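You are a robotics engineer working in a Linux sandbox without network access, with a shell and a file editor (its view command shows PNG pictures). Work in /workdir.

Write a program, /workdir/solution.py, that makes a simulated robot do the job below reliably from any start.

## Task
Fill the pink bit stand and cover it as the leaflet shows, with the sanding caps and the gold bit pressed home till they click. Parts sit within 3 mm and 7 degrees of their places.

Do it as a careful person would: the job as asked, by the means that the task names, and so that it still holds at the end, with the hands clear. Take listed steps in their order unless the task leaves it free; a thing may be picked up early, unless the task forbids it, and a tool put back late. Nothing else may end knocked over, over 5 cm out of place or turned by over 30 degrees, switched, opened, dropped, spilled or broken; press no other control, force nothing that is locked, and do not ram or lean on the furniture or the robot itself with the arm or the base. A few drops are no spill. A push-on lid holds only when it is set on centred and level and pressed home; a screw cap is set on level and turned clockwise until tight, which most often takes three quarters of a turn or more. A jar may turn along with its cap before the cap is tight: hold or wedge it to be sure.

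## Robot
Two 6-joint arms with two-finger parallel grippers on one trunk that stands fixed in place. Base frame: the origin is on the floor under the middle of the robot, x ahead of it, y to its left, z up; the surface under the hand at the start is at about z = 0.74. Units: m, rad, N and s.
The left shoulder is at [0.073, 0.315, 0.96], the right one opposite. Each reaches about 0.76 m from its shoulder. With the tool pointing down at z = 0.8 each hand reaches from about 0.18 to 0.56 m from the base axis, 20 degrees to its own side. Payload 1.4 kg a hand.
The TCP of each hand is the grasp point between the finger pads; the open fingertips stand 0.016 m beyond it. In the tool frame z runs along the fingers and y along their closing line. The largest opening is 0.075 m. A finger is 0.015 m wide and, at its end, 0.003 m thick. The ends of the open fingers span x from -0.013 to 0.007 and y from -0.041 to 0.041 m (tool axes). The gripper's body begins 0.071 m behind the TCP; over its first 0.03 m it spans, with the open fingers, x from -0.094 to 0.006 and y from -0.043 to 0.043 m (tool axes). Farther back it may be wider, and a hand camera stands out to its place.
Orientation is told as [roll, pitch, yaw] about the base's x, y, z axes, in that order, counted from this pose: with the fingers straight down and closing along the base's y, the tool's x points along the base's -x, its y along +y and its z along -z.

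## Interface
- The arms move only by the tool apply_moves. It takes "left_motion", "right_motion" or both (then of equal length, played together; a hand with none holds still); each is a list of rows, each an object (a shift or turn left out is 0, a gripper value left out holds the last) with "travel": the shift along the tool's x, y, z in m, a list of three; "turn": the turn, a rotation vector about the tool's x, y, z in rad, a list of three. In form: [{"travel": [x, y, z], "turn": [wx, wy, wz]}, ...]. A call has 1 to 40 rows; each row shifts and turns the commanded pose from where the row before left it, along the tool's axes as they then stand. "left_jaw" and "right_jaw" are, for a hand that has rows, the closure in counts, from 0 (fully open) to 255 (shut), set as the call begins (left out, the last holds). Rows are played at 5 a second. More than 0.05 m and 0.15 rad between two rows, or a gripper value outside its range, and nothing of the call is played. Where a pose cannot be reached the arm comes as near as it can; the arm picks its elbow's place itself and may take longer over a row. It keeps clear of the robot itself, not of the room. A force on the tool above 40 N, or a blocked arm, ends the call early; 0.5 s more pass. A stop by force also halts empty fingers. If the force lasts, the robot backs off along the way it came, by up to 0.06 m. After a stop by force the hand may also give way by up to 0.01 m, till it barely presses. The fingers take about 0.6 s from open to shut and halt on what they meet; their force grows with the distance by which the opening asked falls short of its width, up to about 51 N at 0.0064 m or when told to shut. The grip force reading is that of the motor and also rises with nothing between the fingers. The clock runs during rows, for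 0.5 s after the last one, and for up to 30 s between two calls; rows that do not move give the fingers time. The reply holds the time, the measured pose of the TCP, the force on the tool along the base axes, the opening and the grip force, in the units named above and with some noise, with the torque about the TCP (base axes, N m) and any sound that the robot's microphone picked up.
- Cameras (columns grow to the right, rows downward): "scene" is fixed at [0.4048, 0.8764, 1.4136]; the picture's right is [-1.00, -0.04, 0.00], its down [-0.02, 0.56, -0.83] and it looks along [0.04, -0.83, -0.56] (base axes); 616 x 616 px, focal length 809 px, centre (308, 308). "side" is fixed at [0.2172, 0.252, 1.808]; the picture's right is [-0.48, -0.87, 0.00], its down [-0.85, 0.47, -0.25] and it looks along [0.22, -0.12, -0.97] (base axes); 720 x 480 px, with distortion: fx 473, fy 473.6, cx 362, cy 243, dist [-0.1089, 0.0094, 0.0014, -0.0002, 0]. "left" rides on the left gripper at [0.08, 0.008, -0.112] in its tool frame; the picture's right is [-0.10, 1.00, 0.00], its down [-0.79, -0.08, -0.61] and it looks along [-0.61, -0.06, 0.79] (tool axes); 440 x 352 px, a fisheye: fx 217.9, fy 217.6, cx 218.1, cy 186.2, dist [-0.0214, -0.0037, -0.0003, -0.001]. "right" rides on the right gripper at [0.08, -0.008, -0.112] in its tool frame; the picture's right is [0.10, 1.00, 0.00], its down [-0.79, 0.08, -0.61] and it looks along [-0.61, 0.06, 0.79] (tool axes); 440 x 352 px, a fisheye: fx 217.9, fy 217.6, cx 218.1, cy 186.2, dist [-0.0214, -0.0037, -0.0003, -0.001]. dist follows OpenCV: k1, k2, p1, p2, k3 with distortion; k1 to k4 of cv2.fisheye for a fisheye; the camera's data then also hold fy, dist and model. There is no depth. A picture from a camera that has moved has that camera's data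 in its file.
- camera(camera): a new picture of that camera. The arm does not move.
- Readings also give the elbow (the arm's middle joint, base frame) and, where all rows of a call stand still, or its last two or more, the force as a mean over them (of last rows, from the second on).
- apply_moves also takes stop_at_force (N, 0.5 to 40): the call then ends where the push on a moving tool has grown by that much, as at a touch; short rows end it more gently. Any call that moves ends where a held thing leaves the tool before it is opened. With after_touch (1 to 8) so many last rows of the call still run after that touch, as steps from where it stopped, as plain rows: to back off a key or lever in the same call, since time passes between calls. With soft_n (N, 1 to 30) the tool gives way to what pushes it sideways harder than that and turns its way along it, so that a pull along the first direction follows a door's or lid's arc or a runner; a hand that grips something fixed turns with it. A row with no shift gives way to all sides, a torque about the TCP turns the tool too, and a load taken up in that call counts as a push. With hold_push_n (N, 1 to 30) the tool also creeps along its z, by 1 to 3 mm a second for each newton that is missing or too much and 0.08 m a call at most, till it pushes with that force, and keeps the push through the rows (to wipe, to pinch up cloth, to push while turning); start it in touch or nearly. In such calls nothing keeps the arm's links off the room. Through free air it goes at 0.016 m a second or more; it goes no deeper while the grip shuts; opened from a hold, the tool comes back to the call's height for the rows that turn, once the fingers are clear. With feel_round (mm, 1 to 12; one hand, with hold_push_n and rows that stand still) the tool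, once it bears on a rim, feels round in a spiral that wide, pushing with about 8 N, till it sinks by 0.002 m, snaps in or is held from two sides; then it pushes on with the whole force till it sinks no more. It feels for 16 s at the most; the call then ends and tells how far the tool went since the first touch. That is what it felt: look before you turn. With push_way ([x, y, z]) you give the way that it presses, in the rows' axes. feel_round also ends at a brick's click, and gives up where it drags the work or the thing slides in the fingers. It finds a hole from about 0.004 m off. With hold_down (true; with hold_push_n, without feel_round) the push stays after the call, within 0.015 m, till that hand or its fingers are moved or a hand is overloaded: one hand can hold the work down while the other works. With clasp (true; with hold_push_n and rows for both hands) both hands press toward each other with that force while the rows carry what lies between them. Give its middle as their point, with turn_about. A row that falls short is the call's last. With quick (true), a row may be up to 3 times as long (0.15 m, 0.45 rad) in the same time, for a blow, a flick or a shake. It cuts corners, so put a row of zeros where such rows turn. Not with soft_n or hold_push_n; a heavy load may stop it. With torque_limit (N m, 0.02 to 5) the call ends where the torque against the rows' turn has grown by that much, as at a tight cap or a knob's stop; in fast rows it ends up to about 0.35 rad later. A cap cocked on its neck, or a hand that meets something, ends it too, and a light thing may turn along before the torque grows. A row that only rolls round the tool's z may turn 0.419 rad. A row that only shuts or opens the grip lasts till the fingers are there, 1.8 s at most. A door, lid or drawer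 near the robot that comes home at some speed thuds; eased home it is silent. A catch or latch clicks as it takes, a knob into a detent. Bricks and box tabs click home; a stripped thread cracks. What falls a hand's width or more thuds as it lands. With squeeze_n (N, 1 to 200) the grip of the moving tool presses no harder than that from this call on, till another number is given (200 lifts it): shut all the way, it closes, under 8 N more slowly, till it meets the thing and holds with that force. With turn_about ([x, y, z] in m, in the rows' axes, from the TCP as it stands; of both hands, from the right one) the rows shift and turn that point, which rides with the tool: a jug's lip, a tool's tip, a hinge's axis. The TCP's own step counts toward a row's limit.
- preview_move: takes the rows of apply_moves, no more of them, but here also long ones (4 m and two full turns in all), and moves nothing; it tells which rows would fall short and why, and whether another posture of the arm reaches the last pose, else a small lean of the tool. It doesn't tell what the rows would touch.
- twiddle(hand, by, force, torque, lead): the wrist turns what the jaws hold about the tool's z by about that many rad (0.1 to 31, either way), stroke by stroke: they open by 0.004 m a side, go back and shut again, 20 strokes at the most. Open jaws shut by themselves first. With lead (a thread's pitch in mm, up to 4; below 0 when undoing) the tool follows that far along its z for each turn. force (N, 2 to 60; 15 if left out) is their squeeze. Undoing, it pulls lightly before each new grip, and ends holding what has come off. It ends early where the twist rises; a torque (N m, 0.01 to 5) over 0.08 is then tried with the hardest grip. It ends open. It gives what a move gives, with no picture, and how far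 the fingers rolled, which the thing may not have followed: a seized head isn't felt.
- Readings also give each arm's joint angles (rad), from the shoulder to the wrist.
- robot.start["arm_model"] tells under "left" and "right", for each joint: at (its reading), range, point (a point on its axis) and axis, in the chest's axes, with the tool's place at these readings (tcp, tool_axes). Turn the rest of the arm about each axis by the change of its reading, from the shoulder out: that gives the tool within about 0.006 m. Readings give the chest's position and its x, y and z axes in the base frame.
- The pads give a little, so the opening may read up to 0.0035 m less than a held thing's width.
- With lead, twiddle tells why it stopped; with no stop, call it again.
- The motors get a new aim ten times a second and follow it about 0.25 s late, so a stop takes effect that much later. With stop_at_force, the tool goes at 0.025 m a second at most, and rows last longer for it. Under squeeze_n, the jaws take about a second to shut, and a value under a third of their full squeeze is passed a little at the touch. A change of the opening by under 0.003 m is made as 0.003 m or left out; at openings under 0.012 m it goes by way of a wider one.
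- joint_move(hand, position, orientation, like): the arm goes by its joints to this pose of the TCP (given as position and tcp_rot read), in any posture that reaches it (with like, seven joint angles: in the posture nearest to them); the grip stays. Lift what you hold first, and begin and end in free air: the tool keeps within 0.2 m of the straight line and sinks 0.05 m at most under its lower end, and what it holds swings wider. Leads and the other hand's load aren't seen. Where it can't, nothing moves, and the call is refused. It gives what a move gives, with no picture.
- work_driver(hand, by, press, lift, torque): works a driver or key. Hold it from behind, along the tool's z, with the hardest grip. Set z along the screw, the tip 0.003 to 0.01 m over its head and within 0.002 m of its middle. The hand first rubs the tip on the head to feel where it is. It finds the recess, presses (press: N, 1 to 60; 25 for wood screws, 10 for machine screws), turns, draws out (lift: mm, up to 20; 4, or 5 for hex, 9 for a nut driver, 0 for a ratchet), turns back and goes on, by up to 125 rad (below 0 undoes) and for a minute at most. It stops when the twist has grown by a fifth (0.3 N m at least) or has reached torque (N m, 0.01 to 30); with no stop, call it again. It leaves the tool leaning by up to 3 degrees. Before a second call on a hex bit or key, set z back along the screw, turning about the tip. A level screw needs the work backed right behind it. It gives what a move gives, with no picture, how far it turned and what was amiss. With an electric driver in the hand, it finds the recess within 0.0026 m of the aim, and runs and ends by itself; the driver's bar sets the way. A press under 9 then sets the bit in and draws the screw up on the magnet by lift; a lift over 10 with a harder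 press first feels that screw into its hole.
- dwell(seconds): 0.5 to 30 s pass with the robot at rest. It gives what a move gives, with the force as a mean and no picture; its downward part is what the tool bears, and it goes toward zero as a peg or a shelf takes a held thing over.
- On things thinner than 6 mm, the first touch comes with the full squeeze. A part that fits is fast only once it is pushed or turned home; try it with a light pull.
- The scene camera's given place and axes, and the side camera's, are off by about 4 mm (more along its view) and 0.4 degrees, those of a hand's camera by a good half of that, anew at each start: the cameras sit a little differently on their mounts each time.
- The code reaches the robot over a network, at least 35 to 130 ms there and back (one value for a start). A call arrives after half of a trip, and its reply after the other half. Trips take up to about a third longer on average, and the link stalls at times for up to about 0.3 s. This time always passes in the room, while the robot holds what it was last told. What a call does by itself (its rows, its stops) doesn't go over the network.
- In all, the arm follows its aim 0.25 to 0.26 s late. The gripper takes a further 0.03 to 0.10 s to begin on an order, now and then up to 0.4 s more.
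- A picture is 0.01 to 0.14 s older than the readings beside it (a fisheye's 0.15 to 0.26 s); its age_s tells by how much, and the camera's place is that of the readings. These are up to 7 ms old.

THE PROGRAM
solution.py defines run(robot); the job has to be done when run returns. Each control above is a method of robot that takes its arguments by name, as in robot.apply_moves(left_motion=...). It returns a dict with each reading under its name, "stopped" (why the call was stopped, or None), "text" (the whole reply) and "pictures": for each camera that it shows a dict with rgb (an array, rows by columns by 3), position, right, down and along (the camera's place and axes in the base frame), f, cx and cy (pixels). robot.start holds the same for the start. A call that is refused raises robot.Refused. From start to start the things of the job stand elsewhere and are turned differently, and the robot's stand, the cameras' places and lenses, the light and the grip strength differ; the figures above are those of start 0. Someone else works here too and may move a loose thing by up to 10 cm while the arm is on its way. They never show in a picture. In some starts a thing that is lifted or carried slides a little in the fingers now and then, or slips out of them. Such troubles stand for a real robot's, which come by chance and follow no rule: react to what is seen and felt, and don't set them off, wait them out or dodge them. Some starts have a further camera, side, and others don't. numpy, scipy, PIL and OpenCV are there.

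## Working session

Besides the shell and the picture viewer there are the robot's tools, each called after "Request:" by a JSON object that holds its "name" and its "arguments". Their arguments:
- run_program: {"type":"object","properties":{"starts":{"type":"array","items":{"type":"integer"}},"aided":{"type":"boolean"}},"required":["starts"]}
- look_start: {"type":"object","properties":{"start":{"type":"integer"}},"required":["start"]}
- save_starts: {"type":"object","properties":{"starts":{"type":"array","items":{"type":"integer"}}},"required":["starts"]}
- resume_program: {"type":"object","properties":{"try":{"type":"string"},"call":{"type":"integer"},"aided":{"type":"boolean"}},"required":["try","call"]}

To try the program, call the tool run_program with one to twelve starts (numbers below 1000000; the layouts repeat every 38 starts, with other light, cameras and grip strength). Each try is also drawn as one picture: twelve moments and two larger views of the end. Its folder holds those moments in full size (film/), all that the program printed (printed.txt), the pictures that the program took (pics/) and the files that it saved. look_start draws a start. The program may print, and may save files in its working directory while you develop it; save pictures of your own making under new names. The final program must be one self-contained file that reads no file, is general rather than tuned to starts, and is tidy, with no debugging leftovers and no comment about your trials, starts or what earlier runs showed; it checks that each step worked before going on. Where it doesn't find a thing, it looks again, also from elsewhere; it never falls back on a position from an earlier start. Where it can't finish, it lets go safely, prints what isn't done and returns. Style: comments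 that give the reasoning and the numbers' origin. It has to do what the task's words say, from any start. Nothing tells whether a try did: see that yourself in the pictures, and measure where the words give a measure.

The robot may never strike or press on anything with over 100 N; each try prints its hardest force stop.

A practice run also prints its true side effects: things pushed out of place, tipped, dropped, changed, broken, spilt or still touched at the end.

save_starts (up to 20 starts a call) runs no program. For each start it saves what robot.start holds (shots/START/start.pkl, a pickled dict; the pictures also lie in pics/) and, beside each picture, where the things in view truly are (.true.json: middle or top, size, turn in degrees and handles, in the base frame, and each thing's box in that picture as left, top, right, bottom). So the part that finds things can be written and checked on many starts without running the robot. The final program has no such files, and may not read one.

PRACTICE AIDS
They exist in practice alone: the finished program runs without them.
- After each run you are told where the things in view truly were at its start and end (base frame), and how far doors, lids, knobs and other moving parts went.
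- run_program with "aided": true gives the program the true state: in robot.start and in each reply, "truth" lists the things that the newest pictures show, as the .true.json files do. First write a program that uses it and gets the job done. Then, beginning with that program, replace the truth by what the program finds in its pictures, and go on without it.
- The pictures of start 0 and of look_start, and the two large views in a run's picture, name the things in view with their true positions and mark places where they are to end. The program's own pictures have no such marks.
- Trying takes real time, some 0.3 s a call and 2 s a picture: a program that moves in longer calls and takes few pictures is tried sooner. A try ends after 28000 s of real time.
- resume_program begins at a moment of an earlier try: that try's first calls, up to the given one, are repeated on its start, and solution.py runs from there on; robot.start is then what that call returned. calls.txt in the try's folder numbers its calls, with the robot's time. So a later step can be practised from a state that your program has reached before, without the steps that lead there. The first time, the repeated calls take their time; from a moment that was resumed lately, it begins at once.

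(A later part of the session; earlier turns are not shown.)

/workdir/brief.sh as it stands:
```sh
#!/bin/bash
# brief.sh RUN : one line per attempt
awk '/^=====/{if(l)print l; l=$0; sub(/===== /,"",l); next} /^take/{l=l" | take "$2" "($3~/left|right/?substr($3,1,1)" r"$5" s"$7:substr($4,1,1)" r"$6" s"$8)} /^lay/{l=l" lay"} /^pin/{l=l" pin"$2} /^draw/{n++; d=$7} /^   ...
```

Request:
{"name": "run_program", "arguments": {"starts": [12,3,23,21,4,6,18,19,20,22,24,25], "aided": true}}

```text
start 12: the program ran to its end; ended at 4200 s after 2013 calls; force stops 0; side effects: none; picture: runs/045_start12/film.png
truly, at the start (base frame, m): bit stand middle [0.474, 0.08, 0.765], turned 180.0 degrees; orange polisher middle [0.592, 0.215, 0.746], turned -74.0 degrees; blue polisher middle [0.633, 0.279, 0.746], turned 156.0 degrees; green polisher middle [0.499, 0.232, 0.766], turned -149.0 degrees; yellow polisher middle [0.54, 0.306, 0.767], turned -90.0 degrees; pink polisher middle [0.615, 0.244, 0.747], turned 103.0 degrees; white polisher middle [0.508, 0.338, 0.767], turned -90.0 degrees; small mandrel middle [0.572, 0.274, 0.765], turned -90.0 degrees; medium mandrel middle [0.513, 0.393, 0.746], turned -103.0 degrees; large mandrel middle [0.635, 0.321, 0.748], turned 17.0 degrees; purple brush bit middle [0.54, 0.274, 0.767], turned 68.0 degrees; red felt bit middle [0.508, 0.274, 0.766], turned -90.0 degrees; drill handpiece middle [0.637, -0.099, 0.799], turned -81.0 degrees; clear dust cover middle [0.515, -0.161, 0.783], turned 47.0 degrees; small sanding cap middle [0.472, 0.25, 0.753], turned -90.0 degrees; medium sanding cap middle [0.472, 0.33, 0.755], turned -90.0 degrees
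truly, at the end (base frame, m): bit stand middle [0.474, 0.08, 0.765], turned 180.0 degrees; orange polisher middle [0.574, 0.063, 0.767], turned -135.0 degrees; blue polisher middle [0.543, 0.063, 0.77], turned -146.0 degrees; green polisher middle [0.514, 0.063, 0.767], turned 85.0 degrees; yellow polisher middle [0.484, 0.064, 0.767], turned 33.0 degrees; pink polisher middle [0.453, 0.064, 0.77], turned -115.0 degrees; white polisher middle [0.424, 0.063, 0.767], turned 155.0 degrees; small mandrel middle [0.559, 0.095, 0.766], turned 178.0 degrees; medium mandrel middle [0.529, 0.095, 0.767], turned 25.0 degrees; large mandrel middle [0.5, 0.095, 0.77], turned -72.0 degrees; purple brush bit middle [0.222, -0.051, 0.768], turned -22.0 degrees; red felt bit middle [0.221, -0.02, 0.766], turned -156.0 degrees; drill handpiece middle [0.637, -0.099, 0.799], turned -81.0 degrees; clear dust cover middle [0.515, -0.161, 0.783], turned 47.0 degrees; small sanding cap middle [0.35, 0.246, 0.745], turned -173.0 degrees; medium sanding cap middle [0.263, 0.2, 0.747], turned -169.0 degrees
Setback: the right arm stopped: stopped in row 8 (left hand): the held thing left the tool; the commanded pose is now the measured one
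Setback: the tray is not to be seen
Setback: the tray is not to be seen
Setback: the tray is not to be seen
Setback: the right arm stopped: stopped in row 15 (right hand): the arm was blocked (forearm on something outside); the commanded pose is now the measured one
Setback: the tray is not to be seen
Setback: the loose tray is out of sight
Setback: the white has to be taken anew
Setback: the small mandrel has stayed between the fingers
Setback: how the small cap is held is not to be seen
t 4199 cpu 258 calls 2013 views 679

start 3: the program ran to its end; ended at 4201 s after 1809 calls; force stops 1, the hardest at 45 N; side effects: bit cap medium on the floor; bit cap large on the floor; picture: runs/045_start3/film.png
truly, at the start (base frame, m): bit stand middle [0.462, -0.069, 0.765], turned 18.0 degrees; orange polisher middle [0.468, 0.25, 0.766], turned 67.0 degrees; blue polisher middle [0.522, 0.238, 0.769], turned -90.0 degrees; green polisher middle [0.458, 0.142, 0.767], turned -90.0 degrees; yellow polisher middle [0.537, 0.114, 0.746], turned -94.0 degrees; pink polisher middle [0.522, 0.142, 0.769], turned -90.0 degrees; white polisher middle [0.546, 0.217, 0.752], turned 170.0 degrees; small mandrel middle [0.522, 0.174, 0.765], turned -90.0 degrees; medium mandrel middle [0.458, 0.206, 0.767], turned -90.0 degrees; large mandrel middle [0.378, 0.11, 0.748], turned 22.0 degrees; purple brush bit middle [0.449, 0.305, 0.746], turned -98.0 degrees; red felt bit middle [0.458, 0.174, 0.766], turned -90.0 degrees; drill handpiece middle [0.581, -0.23, 0.799], turned -86.0 degrees; clear dust cover middle [0.452, -0.259, 0.783], turned -151.0 degrees; small sanding cap middle [0.546, 0.176, 0.751], turned 45.0 degrees; medium sanding cap middle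 [0.422, 0.23, 0.755], turned -90.0 degrees
truly, at the end (base frame, m): bit stand middle [0.462, -0.069, 0.765], turned 18.0 degrees; orange polisher middle [0.282, 0.351, 0.763], turned 41.0 degrees; blue polisher middle [0.233, 0.316, 0.769], turned 135.0 degrees; green polisher middle [0.222, 0.431, 0.767], turned 152.0 degrees; yellow polisher middle [0.537, 0.114, 0.746], turned -94.0 degrees; pink polisher middle [0.173, 0.391, 0.769], turned 152.0 degrees; white polisher middle [0.546, 0.212, 0.75], turned -152.0 degrees; small mandrel middle [0.192, 0.366, 0.765], turned 106.0 degrees; medium mandrel middle [0.263, 0.381, 0.767], turned 152.0 degrees; large mandrel middle [0.385, 0.197, 0.748], turned -117.0 degrees; purple brush bit middle [0.486, 0.416, 0.746], turned -129.0 degrees; red felt bit middle [0.242, 0.406, 0.767], turned 143.0 degrees; drill handpiece middle [0.581, -0.23, 0.799], turned -86.0 degrees; clear dust cover middle [0.452, -0.259, 0.783], turned -151.0 degrees; small sanding cap middle [0.548, 0.207, 0.745], turned -70.0 degrees; medium sanding cap middle [0.235, 1.957, 0.007], turned -85.0 degrees
Setback: how the orange is held is not to be seen
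Setback: the left arm stopped: stopped in row 1 (left hand): the force on the tool passed its limit at 45 N (the readings are from after the stop); the commanded pose is now the measured one
Setback: the tray is not to be seen
Setback: the tray is not to be seen
Setback: the tray is not to be seen
Setback: the tray is not to be seen
Setback: the tray is not to be seen
Setback: the tray is not to be seen
Setback: the tray is not to be seen
Setback: the tray is not to be seen
Setback: the tray is not to be seen
Setback: the tray is not to be seen
Setback: the tray is not to be seen
Setback: the tray is not to be seen
Setback: the tray is not to be seen
Setback: the tray is not to be seen
Setback: the tray is not to be seen
Setback: the tray is not to be seen
Setback: the tray is not to be seen
Setback: the tray is not to be seen
t 4196 cpu 111 calls 1809 views 822

start 23: the program ran to its end; ended at 2002 s after 1198 calls; force stops 0; side effects: none; picture: runs/045_start23/film.png
truly, at the start (base frame, m): bit stand middle [0.499, -0.08, 0.765], turned -9.0 degrees; orange polisher middle [0.49, 0.174, 0.767], turned -90.0 degrees; blue polisher middle [0.582, 0.182, 0.746], turned 86.0 degrees; green polisher middle [0.341, 0.28, 0.746], turned 101.0 degrees; yellow polisher middle [0.55, 0.031, 0.746], turned -71.0 degrees; pink polisher middle [0.447, 0.267, 0.746], turned 110.0 degrees; white polisher middle [0.458, 0.238, 0.767], turned -90.0 degrees; small mandrel middle [0.522, 0.174, 0.765], turned -90.0 degrees; medium mandrel middle [0.558, 0.221, 0.747], turned 70.0 degrees; large mandrel middle [0.527, 0.263, 0.766], turned 172.0 degrees; purple brush bit middle [0.568, 0.147, 0.746], turned 0.0 degrees; red felt bit middle [0.458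, 0.174, 0.766], turned -90.0 degrees; drill handpiece middle [0.58, -0.228, 0.799], turned -85.0 degrees; clear dust cover middle [0.491, -0.324, 0.783], turned -76.0 degrees; small sanding cap middle [0.422, 0.15, 0.753], turned -90.0 degrees; medium sanding cap middle [0.388, 0.2, 0.746], turned 148.0 degrees
truly, at the end (base frame, m): bit stand middle [0.499, -0.08, 0.765], turned -9.0 degrees; orange polisher middle [0.404, -0.048, 0.767], turned -146.0 degrees; blue polisher middle [0.433, -0.053, 0.769], turned 116.0 degrees; green polisher middle [0.463, -0.059, 0.767], turned -13.0 degrees; yellow polisher middle [0.492, -0.063, 0.767], turned 136.0 degrees; pink polisher middle [0.521, -0.068, 0.77], turned -71.0 degrees; white polisher middle [0.552, -0.073, 0.767], turned -88.0 degrees; small mandrel middle [0.414, -0.083, 0.766], turned -93.0 degrees; medium mandrel middle [0.443, -0.087, 0.767], turned 125.0 degrees; large mandrel middle [0.473, -0.093, 0.77], turned 155.0 degrees; purple brush bit middle [0.502, -0.097, 0.768], turned 114.0 degrees; red felt bit middle [0.531, -0.103, 0.767], turned -84.0 degrees; drill handpiece middle [0.601, -0.097, 0.803], turned -45.0 degrees; clear dust cover middle [0.476, -0.076, 0.787], turned -9.0 degrees; small sanding cap middle [0.414, -0.084, 0.782], turned -33.0 degrees; medium sanding cap middle [0.443, -0.087, 0.784], turned -4.0 degrees
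Setback: the pink has stayed between the fingers
Setback: the medium mandrel has stayed between the fingers
Setback: the left arm stopped: stopped in row 6 (left hand): the held thing left the tool; the commanded pose is now the measured one
All is in its place.
t 2002 cpu 133 calls 1198 views 270

start 21: the program ran to its end; ended at 3299 s after 1593 calls; force stops 0; side effects: none; picture: runs/045_start21/film.png
truly, at the start (base frame, m): bit stand middle [0.486, -0.047, 0.765], turned 22.0 degrees; orange polisher middle [0.408, 0.189, 0.752], turned 129.0 degrees; blue polisher middle [0.556, 0.094, 0.746], turned -21.0 degrees; green polisher middle [0.445, 0.207, 0.768], turned -161.0 degrees; yellow polisher middle [0.46, 0.274, 0.746], turned -104.0 degrees; pink polisher middle [0.523, 0.293, 0.746], turned -91.0 degrees; white polisher middle [0.45, 0.234, 0.767], turned -88.0 degrees; small mandrel middle [0.516, 0.172, 0.765], turned -88.0 degrees; medium mandrel middle [0.421, 0.113, 0.752], turned -156.0 degrees; large mandrel middle [0.482, 0.235, 0.77], turned -88.0 degrees; purple brush bit middle [0.415, 0.261, 0.746], turned 106.0 degrees; red felt bit middle [0.452, 0.17, 0.766], turned -88.0 degrees; drill handpiece middle [0.576, -0.226, 0.799], turned -85.0 degrees; clear dust cover middle [0.446, -0.325, 0.781], turned 101.0 degrees; small sanding cap middle [0.416, 0.145, 0.753], turned -88.0 degrees; medium sanding cap middle [0.572, 0.228, 0.746], turned -15.0 degrees
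truly, at the end (base frame, m): bit stand middle [0.486, -0.047, 0.765], turned 22.0 degrees; orange polisher middle [0.387, -0.069, 0.767], turned 27.0 degrees; blue polisher middle [0.416, -0.058, 0.769], turned 36.0 degrees; green polisher middle [0.443, -0.047, 0.767], turned -10.0 degrees; yellow polisher middle [0.471, -0.035, 0.767], turned 57.0 degrees; pink polisher middle [0.499, -0.024, 0.769], turned -39.0 degrees; white polisher middle [0.527, -0.013, 0.767], turned -5.0 degrees; medium mandrel middle [0.441, -0.082, 0.767], turned 25.0 degrees; large mandrel middle [0.47, -0.071, 0.77], turned 154.0 degrees; purple brush bit middle [0.497, -0.06, 0.768], turned -23.0 degrees; red felt bit middle [0.525, -0.048, 0.766], turned -96.0 degrees; drill handpiece middle [0.581, -0.008, 0.803], turned -58.0 degrees; clear dust cover middle [0.464, -0.055, 0.787], turned -158.0 degrees; small sanding cap middle [0.415, -0.094, 0.783], turned 118.0 degrees; medium sanding cap middle [0.441, -0.082, 0.784], turned -35.0 degrees; large sanding cap middle [0.471, -0.071, 0.786], turned -132.0 degrees
Setback: the tray is not to be seen
All is in its place.
t 3299 cpu 214 calls 1593 views 487

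start 4: the program ran to its end; ended at 2004 s after 1121 calls; force stops 0; side effects: none; picture: runs/045_start4/film.png
truly, at the start (base frame, m): bit stand middle [0.479, -0.096, 0.765], turned -162.0 degrees; orange polisher middle [0.49, 0.124, 0.767], turned -90.0 degrees; blue polisher middle [0.564, 0.193, 0.747], turned 79.0 degrees; green polisher middle [0.392, 0.054, 0.746], turned -82.0 degrees; yellow polisher middle [0.49, 0.156, 0.767], turned -90.0 degrees; pink polisher middle [0.579, 0.077, 0.746], turned 135.0 degrees; white polisher middle [0.569, 0.126, 0.746], turned -175.0 degrees; small mandrel middle [0.522, 0.124, 0.765], turned -90.0 degrees; medium mandrel middle [0.538, 0.203, 0.767], turned 27.0 degrees; large mandrel middle [0.49, 0.188, 0.77], turned -90.0 degrees; purple brush bit middle [0.422, 0.073, 0.752], turned 168.0 degrees; red felt bit middle [0.407, 0.027, 0.746], turned -76.0 degrees; drill handpiece middle [0.575, -0.285, 0.799], turned -90.0 degrees; clear dust cover middle [0.402, -0.349, 0.781], turned 102.0 degrees; small sanding cap middle [0.593, 0.155, 0.745], turned -14.0 degrees; medium sanding cap middle [0.422, 0.18, 0.755], turned -90.0 degrees
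truly, at the end (base frame, m): bit stand middle [0.479, -0.096, 0.765], turned -162.0 degrees; orange polisher middle [0.578, -0.081, 0.767], turned -113.0 degrees; blue polisher middle [0.549, -0.089, 0.77], turned 63.0 degrees; green polisher middle [0.521, -0.099, 0.767], turned -147.0 degrees; yellow polisher middle [0.492, -0.108, 0.767], turned -57.0 degrees; pink polisher middle [0.465, -0.118, 0.77], turned -87.0 degrees; white polisher middle [0.436, -0.127, 0.767], turned -140.0 degrees; large mandrel middle [0.496, -0.073, 0.77], turned -119.0 degrees; purple brush bit middle [0.468, -0.082, 0.767], turned 27.0 degrees; red felt bit middle [0.439, -0.092, 0.766], turned 41.0 degrees; drill handpiece middle [0.38, -0.128, 0.803], turned -68.0 degrees; clear dust cover middle [0.502, -0.089, 0.787], turned -162.0 degrees; small sanding cap middle [0.556, -0.055, 0.782], turned 39.0 degrees; medium sanding cap middle [0.526, -0.064, 0.784], turned -86.0 degrees; large sanding cap middle [0.496, -0.074, 0.786], turned -79.0 degrees; gold carbide bit middle [0.38, -0.128, 0.862], turned -107.0 degrees
All is in its place.
t 2004 cpu 152 calls 1121 views 279

start 6: the program ran to its end; ended at 2347 s after 1219 calls; force stops 0; side effects: none; picture: runs/045_start6/film.png
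truly, at the start (base frame, m): bit stand middle [0.464, -0.038, 0.765], turned 70.0 degrees; orange polisher middle [0.427, 0.264, 0.752], turned 8.0 degrees; blue polisher middle [0.522, 0.238, 0.769], turned -90.0 degrees; green polisher middle [0.487, 0.172, 0.767], turned -73.0 degrees; yellow polisher middle [0.485, 0.222, 0.768], turned -153.0 degrees; pink polisher middle [0.429, 0.123, 0.752], turned -152.0 degrees; white polisher middle [0.557, 0.142, 0.747], turned 118.0 degrees; small mandrel middle [0.522, 0.174, 0.765], turned -90.0 degrees; medium mandrel middle [0.584, 0.181, 0.746], turned 145.0 degrees; large mandrel middle [0.568, 0.244, 0.748], turned 166.0 degrees; purple brush bit middle [0.522, 0.206, 0.767], turned -90.0 degrees; red felt bit middle [0.458, 0.174, 0.766], turned -90.0 degrees; drill handpiece middle [0.576, -0.237, 0.799], turned -86.0 degrees; clear dust cover middle [0.427, -0.341, 0.782], turned 20.0 degrees; small sanding cap middle [0.422, 0.15, 0.753], turned -90.0 degrees; medium sanding cap middle [0.422, 0.23, 0.755], turned -90.0 degrees
truly, at the end (base frame, m): bit stand middle [0.464, -0.038, 0.765], turned 70.0 degrees; orange polisher middle [0.416, -0.126, 0.767], turned 65.0 degrees; blue polisher middle [0.425, -0.098, 0.77], turned 171.0 degrees; green polisher middle [0.436, -0.069, 0.767], turned 78.0 degrees; yellow polisher middle [0.446, -0.041, 0.767], turned -134.0 degrees; pink polisher middle [0.456, -0.013, 0.769], turned 71.0 degrees; white polisher middle [0.467, 0.015, 0.767], turned 64.0 degrees; medium mandrel middle [0.461, -0.094, 0.768], turned 150.0 degrees; large mandrel middle [0.471, -0.066, 0.77], turned 109.0 degrees; purple brush bit middle [0.482, -0.038, 0.768], turned -83.0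 degrees; red felt bit middle [0.491, -0.01, 0.767], turned -147.0 degrees; drill handpiece middle [0.5, 0.06, 0.803], turned -46.0 degrees; clear dust cover middle [0.457, -0.061, 0.787], turned 70.0 degrees; small sanding cap middle [0.451, -0.123, 0.782], turned -88.0 degrees; medium sanding cap middle [0.46, -0.094, 0.785], turned -35.0 degrees; large sanding cap middle [0.472, -0.065, 0.786], turned -126.0 degrees
Setback: the medium mandrel has stayed between the fingers
Setback: the medium cap cannot be put in as it is held
All is in its place.
t 2347 cpu 167 calls 1219 views 313

start 18: the program ran to its end; ended at 2163 s after 1238 calls; force stops 0; side effects: none; picture: runs/045_start18/film.png
truly, at the start (base frame, m): bit stand middle [0.529, -0.086, 0.765], turned 93.0 degrees; orange polisher middle [0.54, 0.124, 0.767], turned -90.0 degrees; blue polisher middle [0.572, 0.188, 0.769], turned -90.0 degrees; green polisher middle [0.61, 0.168, 0.752], turned -80.0 degrees; yellow polisher middle [0.54, 0.156, 0.767], turned -90.0 degrees; pink polisher middle [0.603, 0.125, 0.752], turned -180.0 degrees; white polisher middle [0.596, 0.08, 0.752], turned -179.0 degrees; small mandrel middle [0.572, 0.124, 0.765], turned -90.0 degrees; medium mandrel middle [0.533, 0.228, 0.746], turned 60.0 degrees; large mandrel middle [0.607, 0.207, 0.748], turned 138.0 degrees; purple brush bit middle [0.572, 0.156, 0.767], turned -90.0 degrees; red felt bit middle [0.45, 0.053, 0.746], turned -82.0 degrees; drill handpiece middle [0.627, -0.3, 0.799], turned -86.0 degrees; clear dust cover middle [0.57, -0.396, 0.783], turned -13.0 degrees; small sanding cap middle [0.472, 0.1, 0.753], turned -90.0 degrees; medium sanding cap middle [0.472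, 0.18, 0.755], turned -90.0 degrees
truly, at the end (base frame, m): bit stand middle [0.529, -0.087, 0.765], turned 93.0 degrees; orange polisher middle [0.518, -0.187, 0.767], turned -143.0 degrees; blue polisher middle [0.516, -0.157, 0.77], turned -54.0 degrees; green polisher middle [0.515, -0.127, 0.767], turned 33.0 degrees; yellow polisher middle [0.513, -0.097, 0.767], turned -112.0 degrees; pink polisher middle [0.511, -0.068, 0.77], turned 108.0 degrees; white polisher middle [0.51, -0.037, 0.767], turned 127.0 degrees; small mandrel middle [0.55, -0.17, 0.766], turned -118.0 degrees; medium mandrel middle [0.548, -0.14, 0.768], turned 138.0 degrees; large mandrel middle [0.546, -0.11, 0.77], turned 44.0 degrees; purple brush bit middle [0.544, -0.08, 0.767], turned -107.0 degrees; red felt bit middle [0.543, -0.05, 0.766], turned 169.0 degrees; drill handpiece middle [0.523, 0.017, 0.803], turned -54.0 degrees; clear dust cover middle [0.531, -0.111, 0.787], turned 93.0 degrees; small sanding cap middle [0.55, -0.169, 0.782], turned -93.0 degrees; medium sanding cap middle [0.548, -0.139, 0.784], turned -84.0 degrees
Setback: the green has stayed between the fingers
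Setback: the fingers did not close on the pink
Setback: the fingers did not close on the pink
Setback: the white has stayed between the fingers
Setback: how the small cap is held is not to be seen
All is in its place.
t 2162 cpu 169 calls 1238 views 274

start 19: the program ran to its end; ended at 1843 s after 1007 calls; force stops 0; side effects: none; picture: runs/045_start19/film.png
truly, at the start (base frame, m): bit stand middle [0.44, -0.03, 0.765], turned 54.0 degrees; orange polisher middle [0.588, 0.163, 0.746], turned -170.0 degrees; blue polisher middle [0.522, 0.238, 0.769], turned -90.0 degrees; green polisher middle [0.565, 0.234, 0.746], turned -8.0 degrees; yellow polisher middle [0.421, 0.151, 0.752], turned -108.0 degrees; pink polisher middle [0.548, 0.125, 0.747], turned -6.0 degrees; white polisher middle [0.546, 0.204, 0.752], turned -174.0 degrees; small mandrel middle [0.522, 0.174, 0.765], turned -90.0 degrees; medium mandrel middle [0.458, 0.206, 0.767], turned -90.0 degrees; large mandrel middle [0.443, 0.264, 0.748], turned 88.0 degrees; purple brush bit middle [0.506, 0.277, 0.746], turned 72.0 degrees; red felt bit middle [0.458, 0.174, 0.766], turned -90.0 degrees; drill handpiece middle [0.564, -0.241, 0.799], turned -73.0 degrees; clear dust cover middle [0.453, -0.324, 0.782], turned -65.0 degrees; small sanding cap middle [0.417, 0.126, 0.751], turned 60.0 degrees; medium sanding cap middle [0.422, 0.23, 0.755], turned -90.0 degrees
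truly, at the end (base frame, m): bit stand middle [0.44, -0.03, 0.765], turned 54.0 degrees; orange polisher middle [0.368, -0.101, 0.767], turned 20.0 degrees; blue polisher middle [0.385, -0.077, 0.769], turned 78.0 degrees; green polisher middle [0.404, -0.052, 0.767], turned -62.0 degrees; yellow polisher middle [0.421, -0.028, 0.767], turned 140.0 degrees; pink polisher middle [0.438, -0.004, 0.77], turned 9.0 degrees; white polisher middle [0.456, 0.019, 0.767], turned 38.0 degrees; small mandrel middle [0.402, -0.108, 0.766], turned -89.0 degrees; medium mandrel middle [0.42, -0.084, 0.767], turned -64.0 degrees; large mandrel middle [0.439, -0.059, 0.77], turned 38.0 degrees; purple brush bit middle [0.456, -0.036, 0.767], turned -150.0 degrees; red felt bit middle [0.474, -0.011, 0.767], turned -133.0 degrees; drill handpiece middle [0.501, 0.053, 0.803], turned -48.0 degrees; clear dust cover middle [0.424, -0.051, 0.787], turned 54.0 degrees; small sanding cap middle [0.401, -0.108, 0.782], turned -121.0 degrees; medium sanding cap middle [0.42, -0.084, 0.784], turned -137.0 degrees
Setback: the left arm stopped: stopped in row 8 (left hand): the held thing left the tool; the commanded pose is now the measured one
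Setback: the pink has stayed between the fingers
Setback: the large mandrel has stayed between the fingers
All is in its place.
t 1843 cpu 132 calls 1007 views 256

start 20: the program ran to its end; ended at 1912 s after 1034 calls; force stops 0; side effects: none; picture: runs/045_start20/film.png
truly, at the start (base frame, m): bit stand middle [0.435, -0.049, 0.765], turned 0.0 degrees; orange polisher middle [0.566, 0.232, 0.752], turned -105.0 degrees; blue polisher middle [0.522, 0.238, 0.769], turned -90.0 degrees; green polisher middle [0.464, 0.083, 0.746], turned -81.0 degrees; yellow polisher middle [0.515, 0.079, 0.746], turned -102.0 degrees; pink polisher middle [0.566, 0.136, 0.746], turned -18.0 degrees; white polisher middle [0.458, 0.238, 0.767], turned -90.0 degrees; small mandrel middle [0.522, 0.174, 0.765], turned -90.0 degrees; medium mandrel middle [0.454, 0.19, 0.768], turned 118.0 degrees; large mandrel middle [0.426, 0.257, 0.754], turned -35.0 degrees; purple brush bit middle [0.522, 0.206, 0.767], turned -90.0 degrees; red felt bit middle [0.403, 0.181, 0.752], turned 117.0 degrees; drill handpiece middle [0.576, -0.249, 0.799], turned -87.0 degrees; clear dust cover middle [0.434, -0.335, 0.782], turned 132.0 degrees; small sanding cap middle [0.555, 0.256, 0.751], turned -12.0 degrees; medium sanding cap middle [0.422, 0.23, 0.755], turned -90.0 degrees
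truly, at the end (base frame, m): bit stand middle [0.435, -0.049, 0.765], turned 0.0 degrees; orange polisher middle [0.335, -0.033, 0.767], turned 16.0 degrees; blue polisher middle [0.365, -0.033, 0.769], turned -129.0 degrees; green polisher middle [0.395, -0.032, 0.767], turned 52.0 degrees; yellow polisher middle [0.425, -0.033, 0.767], turned 70.0 degrees; pink polisher middle [0.455, -0.033, 0.77], turned -21.0 degrees; white polisher middle [0.485, -0.032, 0.767], turned -153.0 degrees; medium mandrel middle [0.38, -0.065, 0.768], turned 100.0 degrees; large mandrel middle [0.41, -0.064, 0.77], turned -105.0 degrees; purple brush bit middle [0.44, -0.064, 0.768], turned -115.0 degrees; red felt bit middle [0.47, -0.064, 0.766], turned 15.0 degrees; drill handpiece middle [0.538, -0.048, 0.803], turned -68.0 degrees; clear dust cover middle [0.41, -0.048, 0.787], turned -180.0 degrees; small sanding cap middle [0.349, -0.066, 0.782], turned -20.0 degrees; medium sanding cap middle [0.379, -0.065, 0.784], turned 142.0 degrees; large sanding cap middle [0.409, -0.065, 0.786], turned -153.0 degrees
Setback: the orange has stayed between the fingers
All is in its place.
t 1912 cpu 137 calls 1034 views 276

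start 22: the program ran to its end; ended at 1705 s after 1010 calls; force stops 0; side effects: none; picture: runs/045_start22/film.png
truly, at the start (base frame, m): bit stand middle [0.497, -0.032, 0.765], turned 17.0 degrees; orange polisher middle [0.604, 0.205, 0.752], turned -27.0 degrees; blue polisher middle [0.548, 0.221, 0.746], turned -92.0 degrees; green polisher middle [0.508, 0.092, 0.767], turned -90.0 degrees; yellow polisher middle [0.517, 0.212, 0.746], turned -104.0 degrees; pink polisher middle [0.572, 0.092, 0.769], turned -90.0 degrees; white polisher middle [0.508, 0.188, 0.767], turned -90.0 degrees; small mandrel middle [0.572, 0.124, 0.765], turned -90.0 degrees; medium mandrel middle [0.474, 0.203, 0.748], turned -168.0 degrees; large mandrel middle [0.601, 0.109, 0.754], turned -176.0 degrees; purple brush bit middle [0.605, 0.145, 0.747], turned 130.0 degrees; red felt bit middle [0.508, 0.124, 0.766], turned -90.0 degrees; drill handpiece middle [0.625, -0.285, 0.799], turned -90.0 degrees; clear dust cover middle [0.449, -0.353, 0.782], turned -20.0 degrees; small sanding cap middle [0.472, 0.1, 0.753], turned -90.0 degrees; medium sanding cap middle [0.472, 0.18, 0.755], turned -90.0 degrees
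truly, at the end (base frame, m): bit stand middle [0.497, -0.032, 0.765], turned 17.0 degrees; orange polisher middle [0.397, -0.046, 0.767], turned 92.0 degrees; blue polisher middle [0.425, -0.037, 0.769], turned 62.0 degrees; green polisher middle [0.454, -0.028, 0.767], turned -63.0 degrees; yellow polisher middle [0.483, -0.02, 0.767], turned 41.0 degrees; pink polisher middle [0.512, -0.012, 0.77], turned -108.0 degrees; white polisher middle [0.54, -0.002, 0.767], turned -135.0 degrees; medium mandrel middle [0.45, -0.064, 0.768], turned 122.0 degrees; large mandrel middle [0.479, -0.055, 0.77], turned 90.0 degrees; purple brush bit middle [0.507, -0.047, 0.768], turned 62.0 degrees; red felt bit middle [0.535, -0.038, 0.766], turned -111.0 degrees; drill handpiece middle [0.595, -0.002, 0.803], turned -62.0 degrees; clear dust cover middle [0.473, -0.04, 0.787], turned 17.0 degrees; small sanding cap middle [0.42, -0.073, 0.782], turned 105.0 degrees; medium sanding cap middle [0.451, -0.064, 0.784], turned -125.0 degrees; large sanding cap middle [0.48, -0.056, 0.786], turned -107.0 degrees
Setback: the orange has stayed between the fingers
Setback: a straight move is out of reach
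Setback: a straight move is out of reach
All is in its place.
t 1705 cpu 142 calls 1010 views 259

start 24: the program ran to its end; ended at 4205 s after 2017 calls; force stops 2, the hardest at 66 N; side effects: bit cap large on the floor; picture: runs/045_start24/film.png
truly, at the start (base frame, m): bit stand middle [0.476, 0.032, 0.765], turned 8.0 degrees; orange polisher middle [0.659, 0.358, 0.746], turned -132.0 degrees; blue polisher middle [0.573, 0.311, 0.746], turned -3.0 degrees; green polisher middle [0.544, 0.478, 0.746], turned -57.0 degrees; yellow polisher middle [0.426, 0.245, 0.752], turned 19.0 degrees; pink polisher middle [0.522, 0.242, 0.769], turned -90.0 degrees; white polisher middle [0.574, 0.243, 0.746], turned 179.0 degrees; small mandrel middle [0.522, 0.274, 0.765], turned -90.0 degrees; medium mandrel middle [0.458, 0.306, 0.767], turned -90.0 degrees; large mandrel middle [0.49, 0.338, 0.77], turned -90.0 degrees; purple brush bit middle [0.522, 0.306, 0.767], turned -90.0 degrees; red felt bit middle [0.457, 0.21, 0.746], turned 90.0 degrees; drill handpiece middle [0.577, -0.122, 0.799], turned -91.0 degrees; clear dust cover middle [0.491, -0.229, 0.783], turned -164.0 degrees; small sanding cap middle [0.396, 0.241, 0.745], turned -122.0 degrees; medium sanding cap middle [0.422, 0.33, 0.755], turned -90.0 degrees
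truly, at the end (base frame, m): bit stand middle [0.476, 0.032, 0.765], turned 8.0 degrees; orange polisher middle [0.375, 0.033, 0.767], turned 23.0 degrees; blue polisher middle [0.405, 0.037, 0.77], turned 153.0 degrees; green polisher middle [0.435, 0.042, 0.767], turned 104.0 degrees; yellow polisher middle [0.464, 0.046, 0.767], turned 14.0 degrees; pink polisher middle [0.494, 0.05, 0.77], turned -109.0 degrees; white polisher middle [0.524, 0.055, 0.767], turned -101.0 degrees; small mandrel middle [0.395, 0.004, 0.766], turned -127.0 degrees; medium mandrel middle [0.424, 0.009, 0.768], turned -146.0 degrees; large mandrel middle [0.545, 0.429, 0.77], turned 106.0 degrees; purple brush bit middle [0.536, 0.363, 0.767], turned -166.0 degrees; red felt bit middle [0.513, 0.021, 0.767], turned 83.0 degrees; drill handpiece middle [0.581, -0.105, 0.799], turned -92.0 degrees; clear dust cover middle [0.502, -0.216, 0.783], turned -161.0 degrees; small sanding cap middle [0.395, 0.005, 0.782], turned 59.0 degrees; medium sanding cap middle [0.424, 0.01, 0.784], turned -17.0 degrees
Setback: a straight move is out of reach
Setback: the yellow has stayed between the fingers
Setback: the left arm stopped: stopped in row 1 (left hand): the force on the tool passed its limit at 66 N (the readings are from after the stop); the commanded pose is now the measured one
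Setback: the fingers did not close on the large mandrel
Setback: the left arm stopped: stopped in row 6 (left hand): the held thing left the tool; the commanded pose is now the measured one
Setback: the fingers did not close on the large mandrel
Setback: the loose tray is out of sight
Setback: the large mandrel has to be taken anew
Setback: the fingers did not close on the large mandrel
Setback: the right arm stopped: stopped in row 4 (right hand): the force on the tool passed its limit at 40 N (the readings are from after the stop); the commanded pose is now the measured one
Setback: the loose tray is out of sight
Setback: the large mandrel has to be taken anew
Setback: the left arm stopped: stopped in row 1 (left hand): the held thing left the tool; the commanded pose is now the measured one
Setback: the large mandrel has to be taken anew
Setback: the tray is not to be seen
Setback: the tray is not to be seen
Setback: the tray is not to be seen
Setback: the tray is not to be seen
Setback: the tray is not to be seen
Setback: the right arm stopped: out of reach
Setback: the tray is not to be seen
Setback: the tray is not to be seen
Setback: the tray is not to be seen
Setback: the tray is not to be seen
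t 4198 cpu 221 calls 2017 views 766

start 25: the program ran to its end; ended at 3250 s after 1984 calls; force stops 0; side effects: none; picture: runs/045_start25/film.png
truly, at the start (base frame, m): bit stand middle [0.473, -0.144, 0.765], turned -122.0 degrees; orange polisher middle [0.496, 0.074, 0.767], turned -93.0 degrees; blue polisher middle [0.605, 0.135, 0.746], turned 176.0 degrees; green polisher middle [0.526, 0.019, 0.76], turned 86.0 degrees; yellow polisher middle [0.564, 0.1, 0.747], turned 49.0 degrees; pink polisher middle [0.424, 0.02, 0.752], turned -179.0 degrees; white polisher middle [0.383, 0.144, 0.746], turned -166.0 degrees; small mandrel middle [0.528, 0.072, 0.765], turned -93.0 degrees; medium mandrel middle [0.576, 0.057, 0.746], turned 171.0 degrees; large mandrel middle [0.499, 0.138, 0.77], turned -93.0 degrees; purple brush bit middle [0.53, 0.104, 0.767], turned -93.0 degrees; red felt bit middle [0.667, -0.33, 0.746], turned -96.0 degrees; drill handpiece middle [0.576, -0.337, 0.799], turned -86.0 degrees; clear dust cover middle [0.497, -0.402, 0.783], turned -86.0 degrees; small sanding cap middle [0.428, 0.053, 0.753], turned -93.0 degrees; medium sanding cap middle [0.444, 0.148, 0.752], turned -18.0 degrees
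truly, at the end (base frame, m): bit stand middle [0.323, -0.039, 0.765], turned -111.0 degrees; orange polisher middle [0.374, 0.048, 0.767], turned -88.0 degrees; blue polisher middle [0.363, 0.019, 0.769], turned -44.0 degrees; green polisher middle [0.352, -0.007, 0.767], turned 19.0 degrees; yellow polisher middle [0.341, -0.036, 0.767], turned 81.0 degrees; pink polisher middle [0.33, -0.064, 0.769], turned 2.0 degrees; white polisher middle [0.319, -0.092, 0.767], turned -88.0 degrees; small mandrel middle [0.584, -0.103, 0.745], turned 87.0 degrees; medium mandrel middle [0.338, 0.046, 0.787], turned -44.0 degrees; large mandrel middle [0.333, 0.293, 0.748], turned 83.0 degrees; purple brush bit middle [0.306, -0.038, 0.767], turned -171.0 degrees; red felt bit middle [0.294, -0.066, 0.766], turned -134.0 degrees; drill handpiece middle [0.285, -0.135, 0.803], turned 25.0 degrees; clear dust cover middle [0.331, -0.016, 0.789], turned -111.0 degrees; small sanding cap middle [0.484, -0.217, 0.745], turned -118.0 degrees; medium sanding cap middle [0.339, 0.045, 0.771], turned 24.0 degrees
Setback: the pink has stayed between the fingers
Setback: the medium mandrel has stayed between the fingers
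Setback: the small cap is not in its place
Setback: the small cap is not in its place
Setback: the small cap is not in its place
Setback: the small cap is not in its place
Setback: the fingers did not close on the small cap
Setback: the small cap is not in its place
Setback: the small cap is no longer where it was
Setback: the cover does not sit
Setback: the cover does not sit
Setback: the cover does not sit
Setback: the cover does not sit
Setback: the cover does not sit
Not done: small cap
t 3250 cpu 218 calls 1984 views 495
```

```bash
cd /workdir; for s in 3 12 24 25; do echo "--- $s"; ./brief.sh 045_start$s | cut -c1-200 | head -42; done
```

```text
--- 3
orange 1 t 83.3 | take orange l r0.31 s-1 pin0.14 draw10:21.5 !how the orange is held is not to be seen lay !left arm stopped: stopped in row 1 (left han lay
blue 1 t 310.6 !tray is not to be seen
blue 2 t 519.0 !tray is not to be seen
green 1 t 734.4 !tray is not to be seen
green 2 t 953.3 !tray is not to be seen
orange 2 t 1167.5 !tray is not to be seen
blue 3 t 1374.7 !tray is not to be seen
blue 4 t 1591.8 !tray is not to be seen
green 3 t 1805.7 !tray is not to be seen
green 4 t 2021.4 !tray is not to be seen
orange 3 t 2232.7 !tray is not to be seen
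orange 4 t 2445.0 !tray is not to be seen
blue 5 t 2659.5 !tray is not to be seen
blue 6 t 2876.7 !tray is not to be seen
green 5 t 3088.7 !tray is not to be seen
green 6 t 3299.1 !tray is not to be seen
orange 5 t 3509.5 !tray is not to be seen
orange 6 t 3717.0 !tray is not to be seen
blue 7 t 3929.4 !tray is not to be seen
blue 8 t 4143.9 !DEV CAP
--- 12
green 1 t 79.3 | take green l r0.32 s2 pin0.35 SLIP draw11:21.0 !right arm stopped: stopped in row 8 (left ha
orange 1 t 270.8 !tray is not to be seen
orange 2 t 466.7 !tray is not to be seen
blue 1 t 658.0 !tray is not to be seen
blue 2 t 851.6 !right arm stopped: stopped in row 15 (right  !tray is not to be seen
green 2 t 1053.0 | take green l r0.49 s-96 lay
orange 3 t 1120.9 | take orange l r0.34 s-77 lay
orange 4 t 1218.1 | take orange l r0.36 s53 p seat
blue 3 t 1289.8 | take blue l r0.38 s47 p seat
green 3 t 1357.0 | take green l r0.36 s53 p p p p p seat
yellow 1 t 1458.2 | take yellow r r0.34 s-20 pin0.25 draw10:20.9 p p p seat
white 1 t 1964.9 | take white r r0.33 s-6 !loose tray is out of sight !white has to be taken anew
pink 1 t 2176.0 | take pink l r0.34 s-109 lay
pink 2 t 2230.8 | take pink l r0.36 s47 p seat
white 2 t 2302.1 | take white r r0.35 s-17 pin0.47 draw10:20.6 p p p p p p p p p p p p AGAIN p p p p p seat
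small mandrel 1 t 2771.7 | take small r r0.46 s-31 pin0.11 lay draw7:20.4
small mandrel 2 t 3059.9 | take small r r0.35 s-99 lay !small mandrel has stayed between the fingers lay
medium mandrel 1 t 3123.4 | take medium l r0.35 s-88 lay
medium mandrel 2 t 3251.0 | take medium l r0.39 s56 p seat
large mandrel 1 t 3364.7 | take large l r0.37 s51 p seat
small mandrel 3 t 3430.1 | take small r r0.42 s52 p seat
small cap 1 t 3613.8 | take small l r0.35 s-89 lay
small cap 2 t 3663.1 | take small l r0.42 s54 !how the small cap is held is not to be seen lay
medium cap 1 t 3818.8 | take medium l r0.37 s-172 lay
medium cap 2 t 3865.1 | take medium l r0.36 s112 lay
large cap 1 t 3955.7 | take large l r0.32 s90 lay
large cap 2 t 4051.1 | take large l r0.35 s53 p seat CLICK seat
small cap 3 t 4139.8 | take small l r0.42 s53 !DEV CAP
--- 24
orange 1 t 94.1 | take orange l r0.36 s-45 lay
orange 2 t 148.9 | take orange l r0.36 s55 p p seat
blue 1 t 225.2 | take blue l r0.48 s60 !a straight move is out of reach
blue 2 t 250.8 | take blue l r0.37 s-95 lay
green 1 t 298.2 | take green l r0.34 s-75 lay
green 2 t 342.2 | take green l r0.36 s52 p seat
blue 3 t 419.6 | take blue l r0.37 s54 p seat
pink 1 t 488.7 | take pink l r0.31 s15 p p p p p seat
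yellow 1 t 583.1 | take yellow l r0.42 s93 lay !yellow has stayed between the fingers lay
yellow 2 t 648.6 | take yellow l r0.37 s57 p seat
white 1 t 720.5 | take white l r0.36 s-87 lay
white 2 t 768.0 | take white l r0.36 s53 p seat
small mandrel 1 t 829.8 | take small l r0.32 s11 p seat
medium mandrel 1 t 897.3 | take medium l r0.31 s10 p seat
large mandrel 1 t 962.5 | take large l r0.31 s15 !left arm stopped: stopped in row 1 (left han !fingers did not close on the large mandrel
large mandrel 2 t 997.5 | take large l r0.32 s136 SLIP !left arm stopped: stopped in row 6 (left han !fingers did not close on the large mandrel
large mandrel 3 t 1069.3 | take large l r0.46 s11 !loose tray is out of sight !large mandrel has to be taken anew
large mandrel 4 t 1255.3 | take large l r0.46 s12 pin0.61 !fingers did not close on the large mandrel !right arm stopped: stopped in row 4 (right h
large mandrel 5 t 1515.5 | take large l r0.43 s-8 !loose tray is out of sight !large mandrel has to be taken anew
large mandrel 6 t 1697.5 | take large l r0.45 s19 pin0.51 SLIP draw1:0.0 !left arm stopped: stopped in row 1 (left han !large mandrel has to be taken anew
large mandrel 7 t 1826.0 !tray is not to be seen
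large mandrel 8 t 2055.6 !tray is not to be seen
large mandrel 9 t 2264.7 !tray is not to be seen
small cap 1 t 2473.5 | take small l r0.43 s60 p seat CLICK seat
medium cap 1 t 2572.8 | take medium l r0.43 s65 p seat CLICK seat
purple 1 t 2669.1 !tray is not to be seen
purple 2 t 2876.8 !tray is not to be seen
red 1 t 3081.5 | take red l r0.33 s89 lay
red 2 t 3126.9 | take red l r0.36 s52 p seat
purple 3 t 3196.8 !right arm stopped: out of reach !tray is not to be seen
purple 4 t 3401.5 !tray is not to be seen
purple 5 t 3605.8 !tray is not to be seen
purple 6 t 3815.1 !tray is not to be seen
purple 7 t 4020.6 !DEV CAP
--- 25
orange 1 t 80.5 | take orange r r0.31 s26 p p seat
green 1 t 174.7 | take green r r0.36 s51 p seat
blue 1 t 251.8 | take blue l r0.40 s-122 lay
blue 2 t 305.8 | take blue l r0.37 s55 p p p seat
yellow 1 t 383.8 | take yellow l r0.49 s131 lay
yellow 2 t 426.0 | take yellow l r0.36 s52 p seat
pink 1 t 487.0 | take pink l r0.34 s-84 lay !pink has stayed between the fingers lay
pink 2 t 542.3 | take pink l r0.37 s52 p seat seat
white 1 t 608.0 | take white l r0.33 s92 lay
white 2 t 654.6 | take white l r0.36 s51 p p p seat
small mandrel 1 t 731.6 | take small l r0.33 s30 p p p p p p p p p p p p AGAIN p seat
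large mandrel 1 t 903.8 | take large l r0.32 s30 p seat
medium mandrel 1 t 967.4 | take medium l r0.37 s-116 lay !medium mandrel has stayed between the finger lay
medium mandrel 2 t 1028.6 | take medium l r0.39 s57 p p seat
small cap 1 t 1091.8 | take small r r0.33 s-4 p seat seat !small cap is not in its place
small cap 2 t 1187.2 | take small r r0.32 s2 p seat seat !small cap is not in its place
large cap 1 t 1261.9 | take large r r0.31 s19 p seat CLICK seat
medium cap 1 t 1361.1 | take medium l r0.40 s11 lay
medium cap 2 t 1410.3 | take medium l r0.37 s54 p seat CLICK seat
small cap 3 t 1500.2 | take small r r0.34 s9 p seat seat !small cap is not in its place
small cap 4 t 1584.3 | take small r r0.39 s-15 p seat seat seat seat !small cap is not in its place
small cap 5 t 1750.9 | take small l r0.35 s11 !fingers did not close on the small cap
small cap 6 t 1797.1 | take small r r0.51 s78 lay
small cap 7 t 1850.6 | take small r r0.33 s25 p seat seat !small cap is not in its place
small cap 8 t 1938.6 | take small r r0.33 s-2 !small cap is no longer where it was
small cap 9 t 1977.1 | take small l r0.44 s-142 lay
purple 1 t 2079.0 | take purple l r0.31 s17 p seat
red 1 t 2148.4 | take red r r0.37 s-61 lay
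red 2 t 2437.1 | take red r r0.37 s53 p p seat
cover 1 t 2517.8 !cover does not sit
cover 2 t 2610.1 !cover does not sit
cover 3 t 2703.1 !cover does not sit
cover 4 t 2797.9 !cover does not sit
cover 5 t 2909.3 !cover does not sit
cover 6 t 2997.8
handpiece 1 t 3075.2 | take handpiece r r0.31 s17 p p p
gold 1 t 3153.9 | take gold l r0.31 s20 p CLICK seat
```

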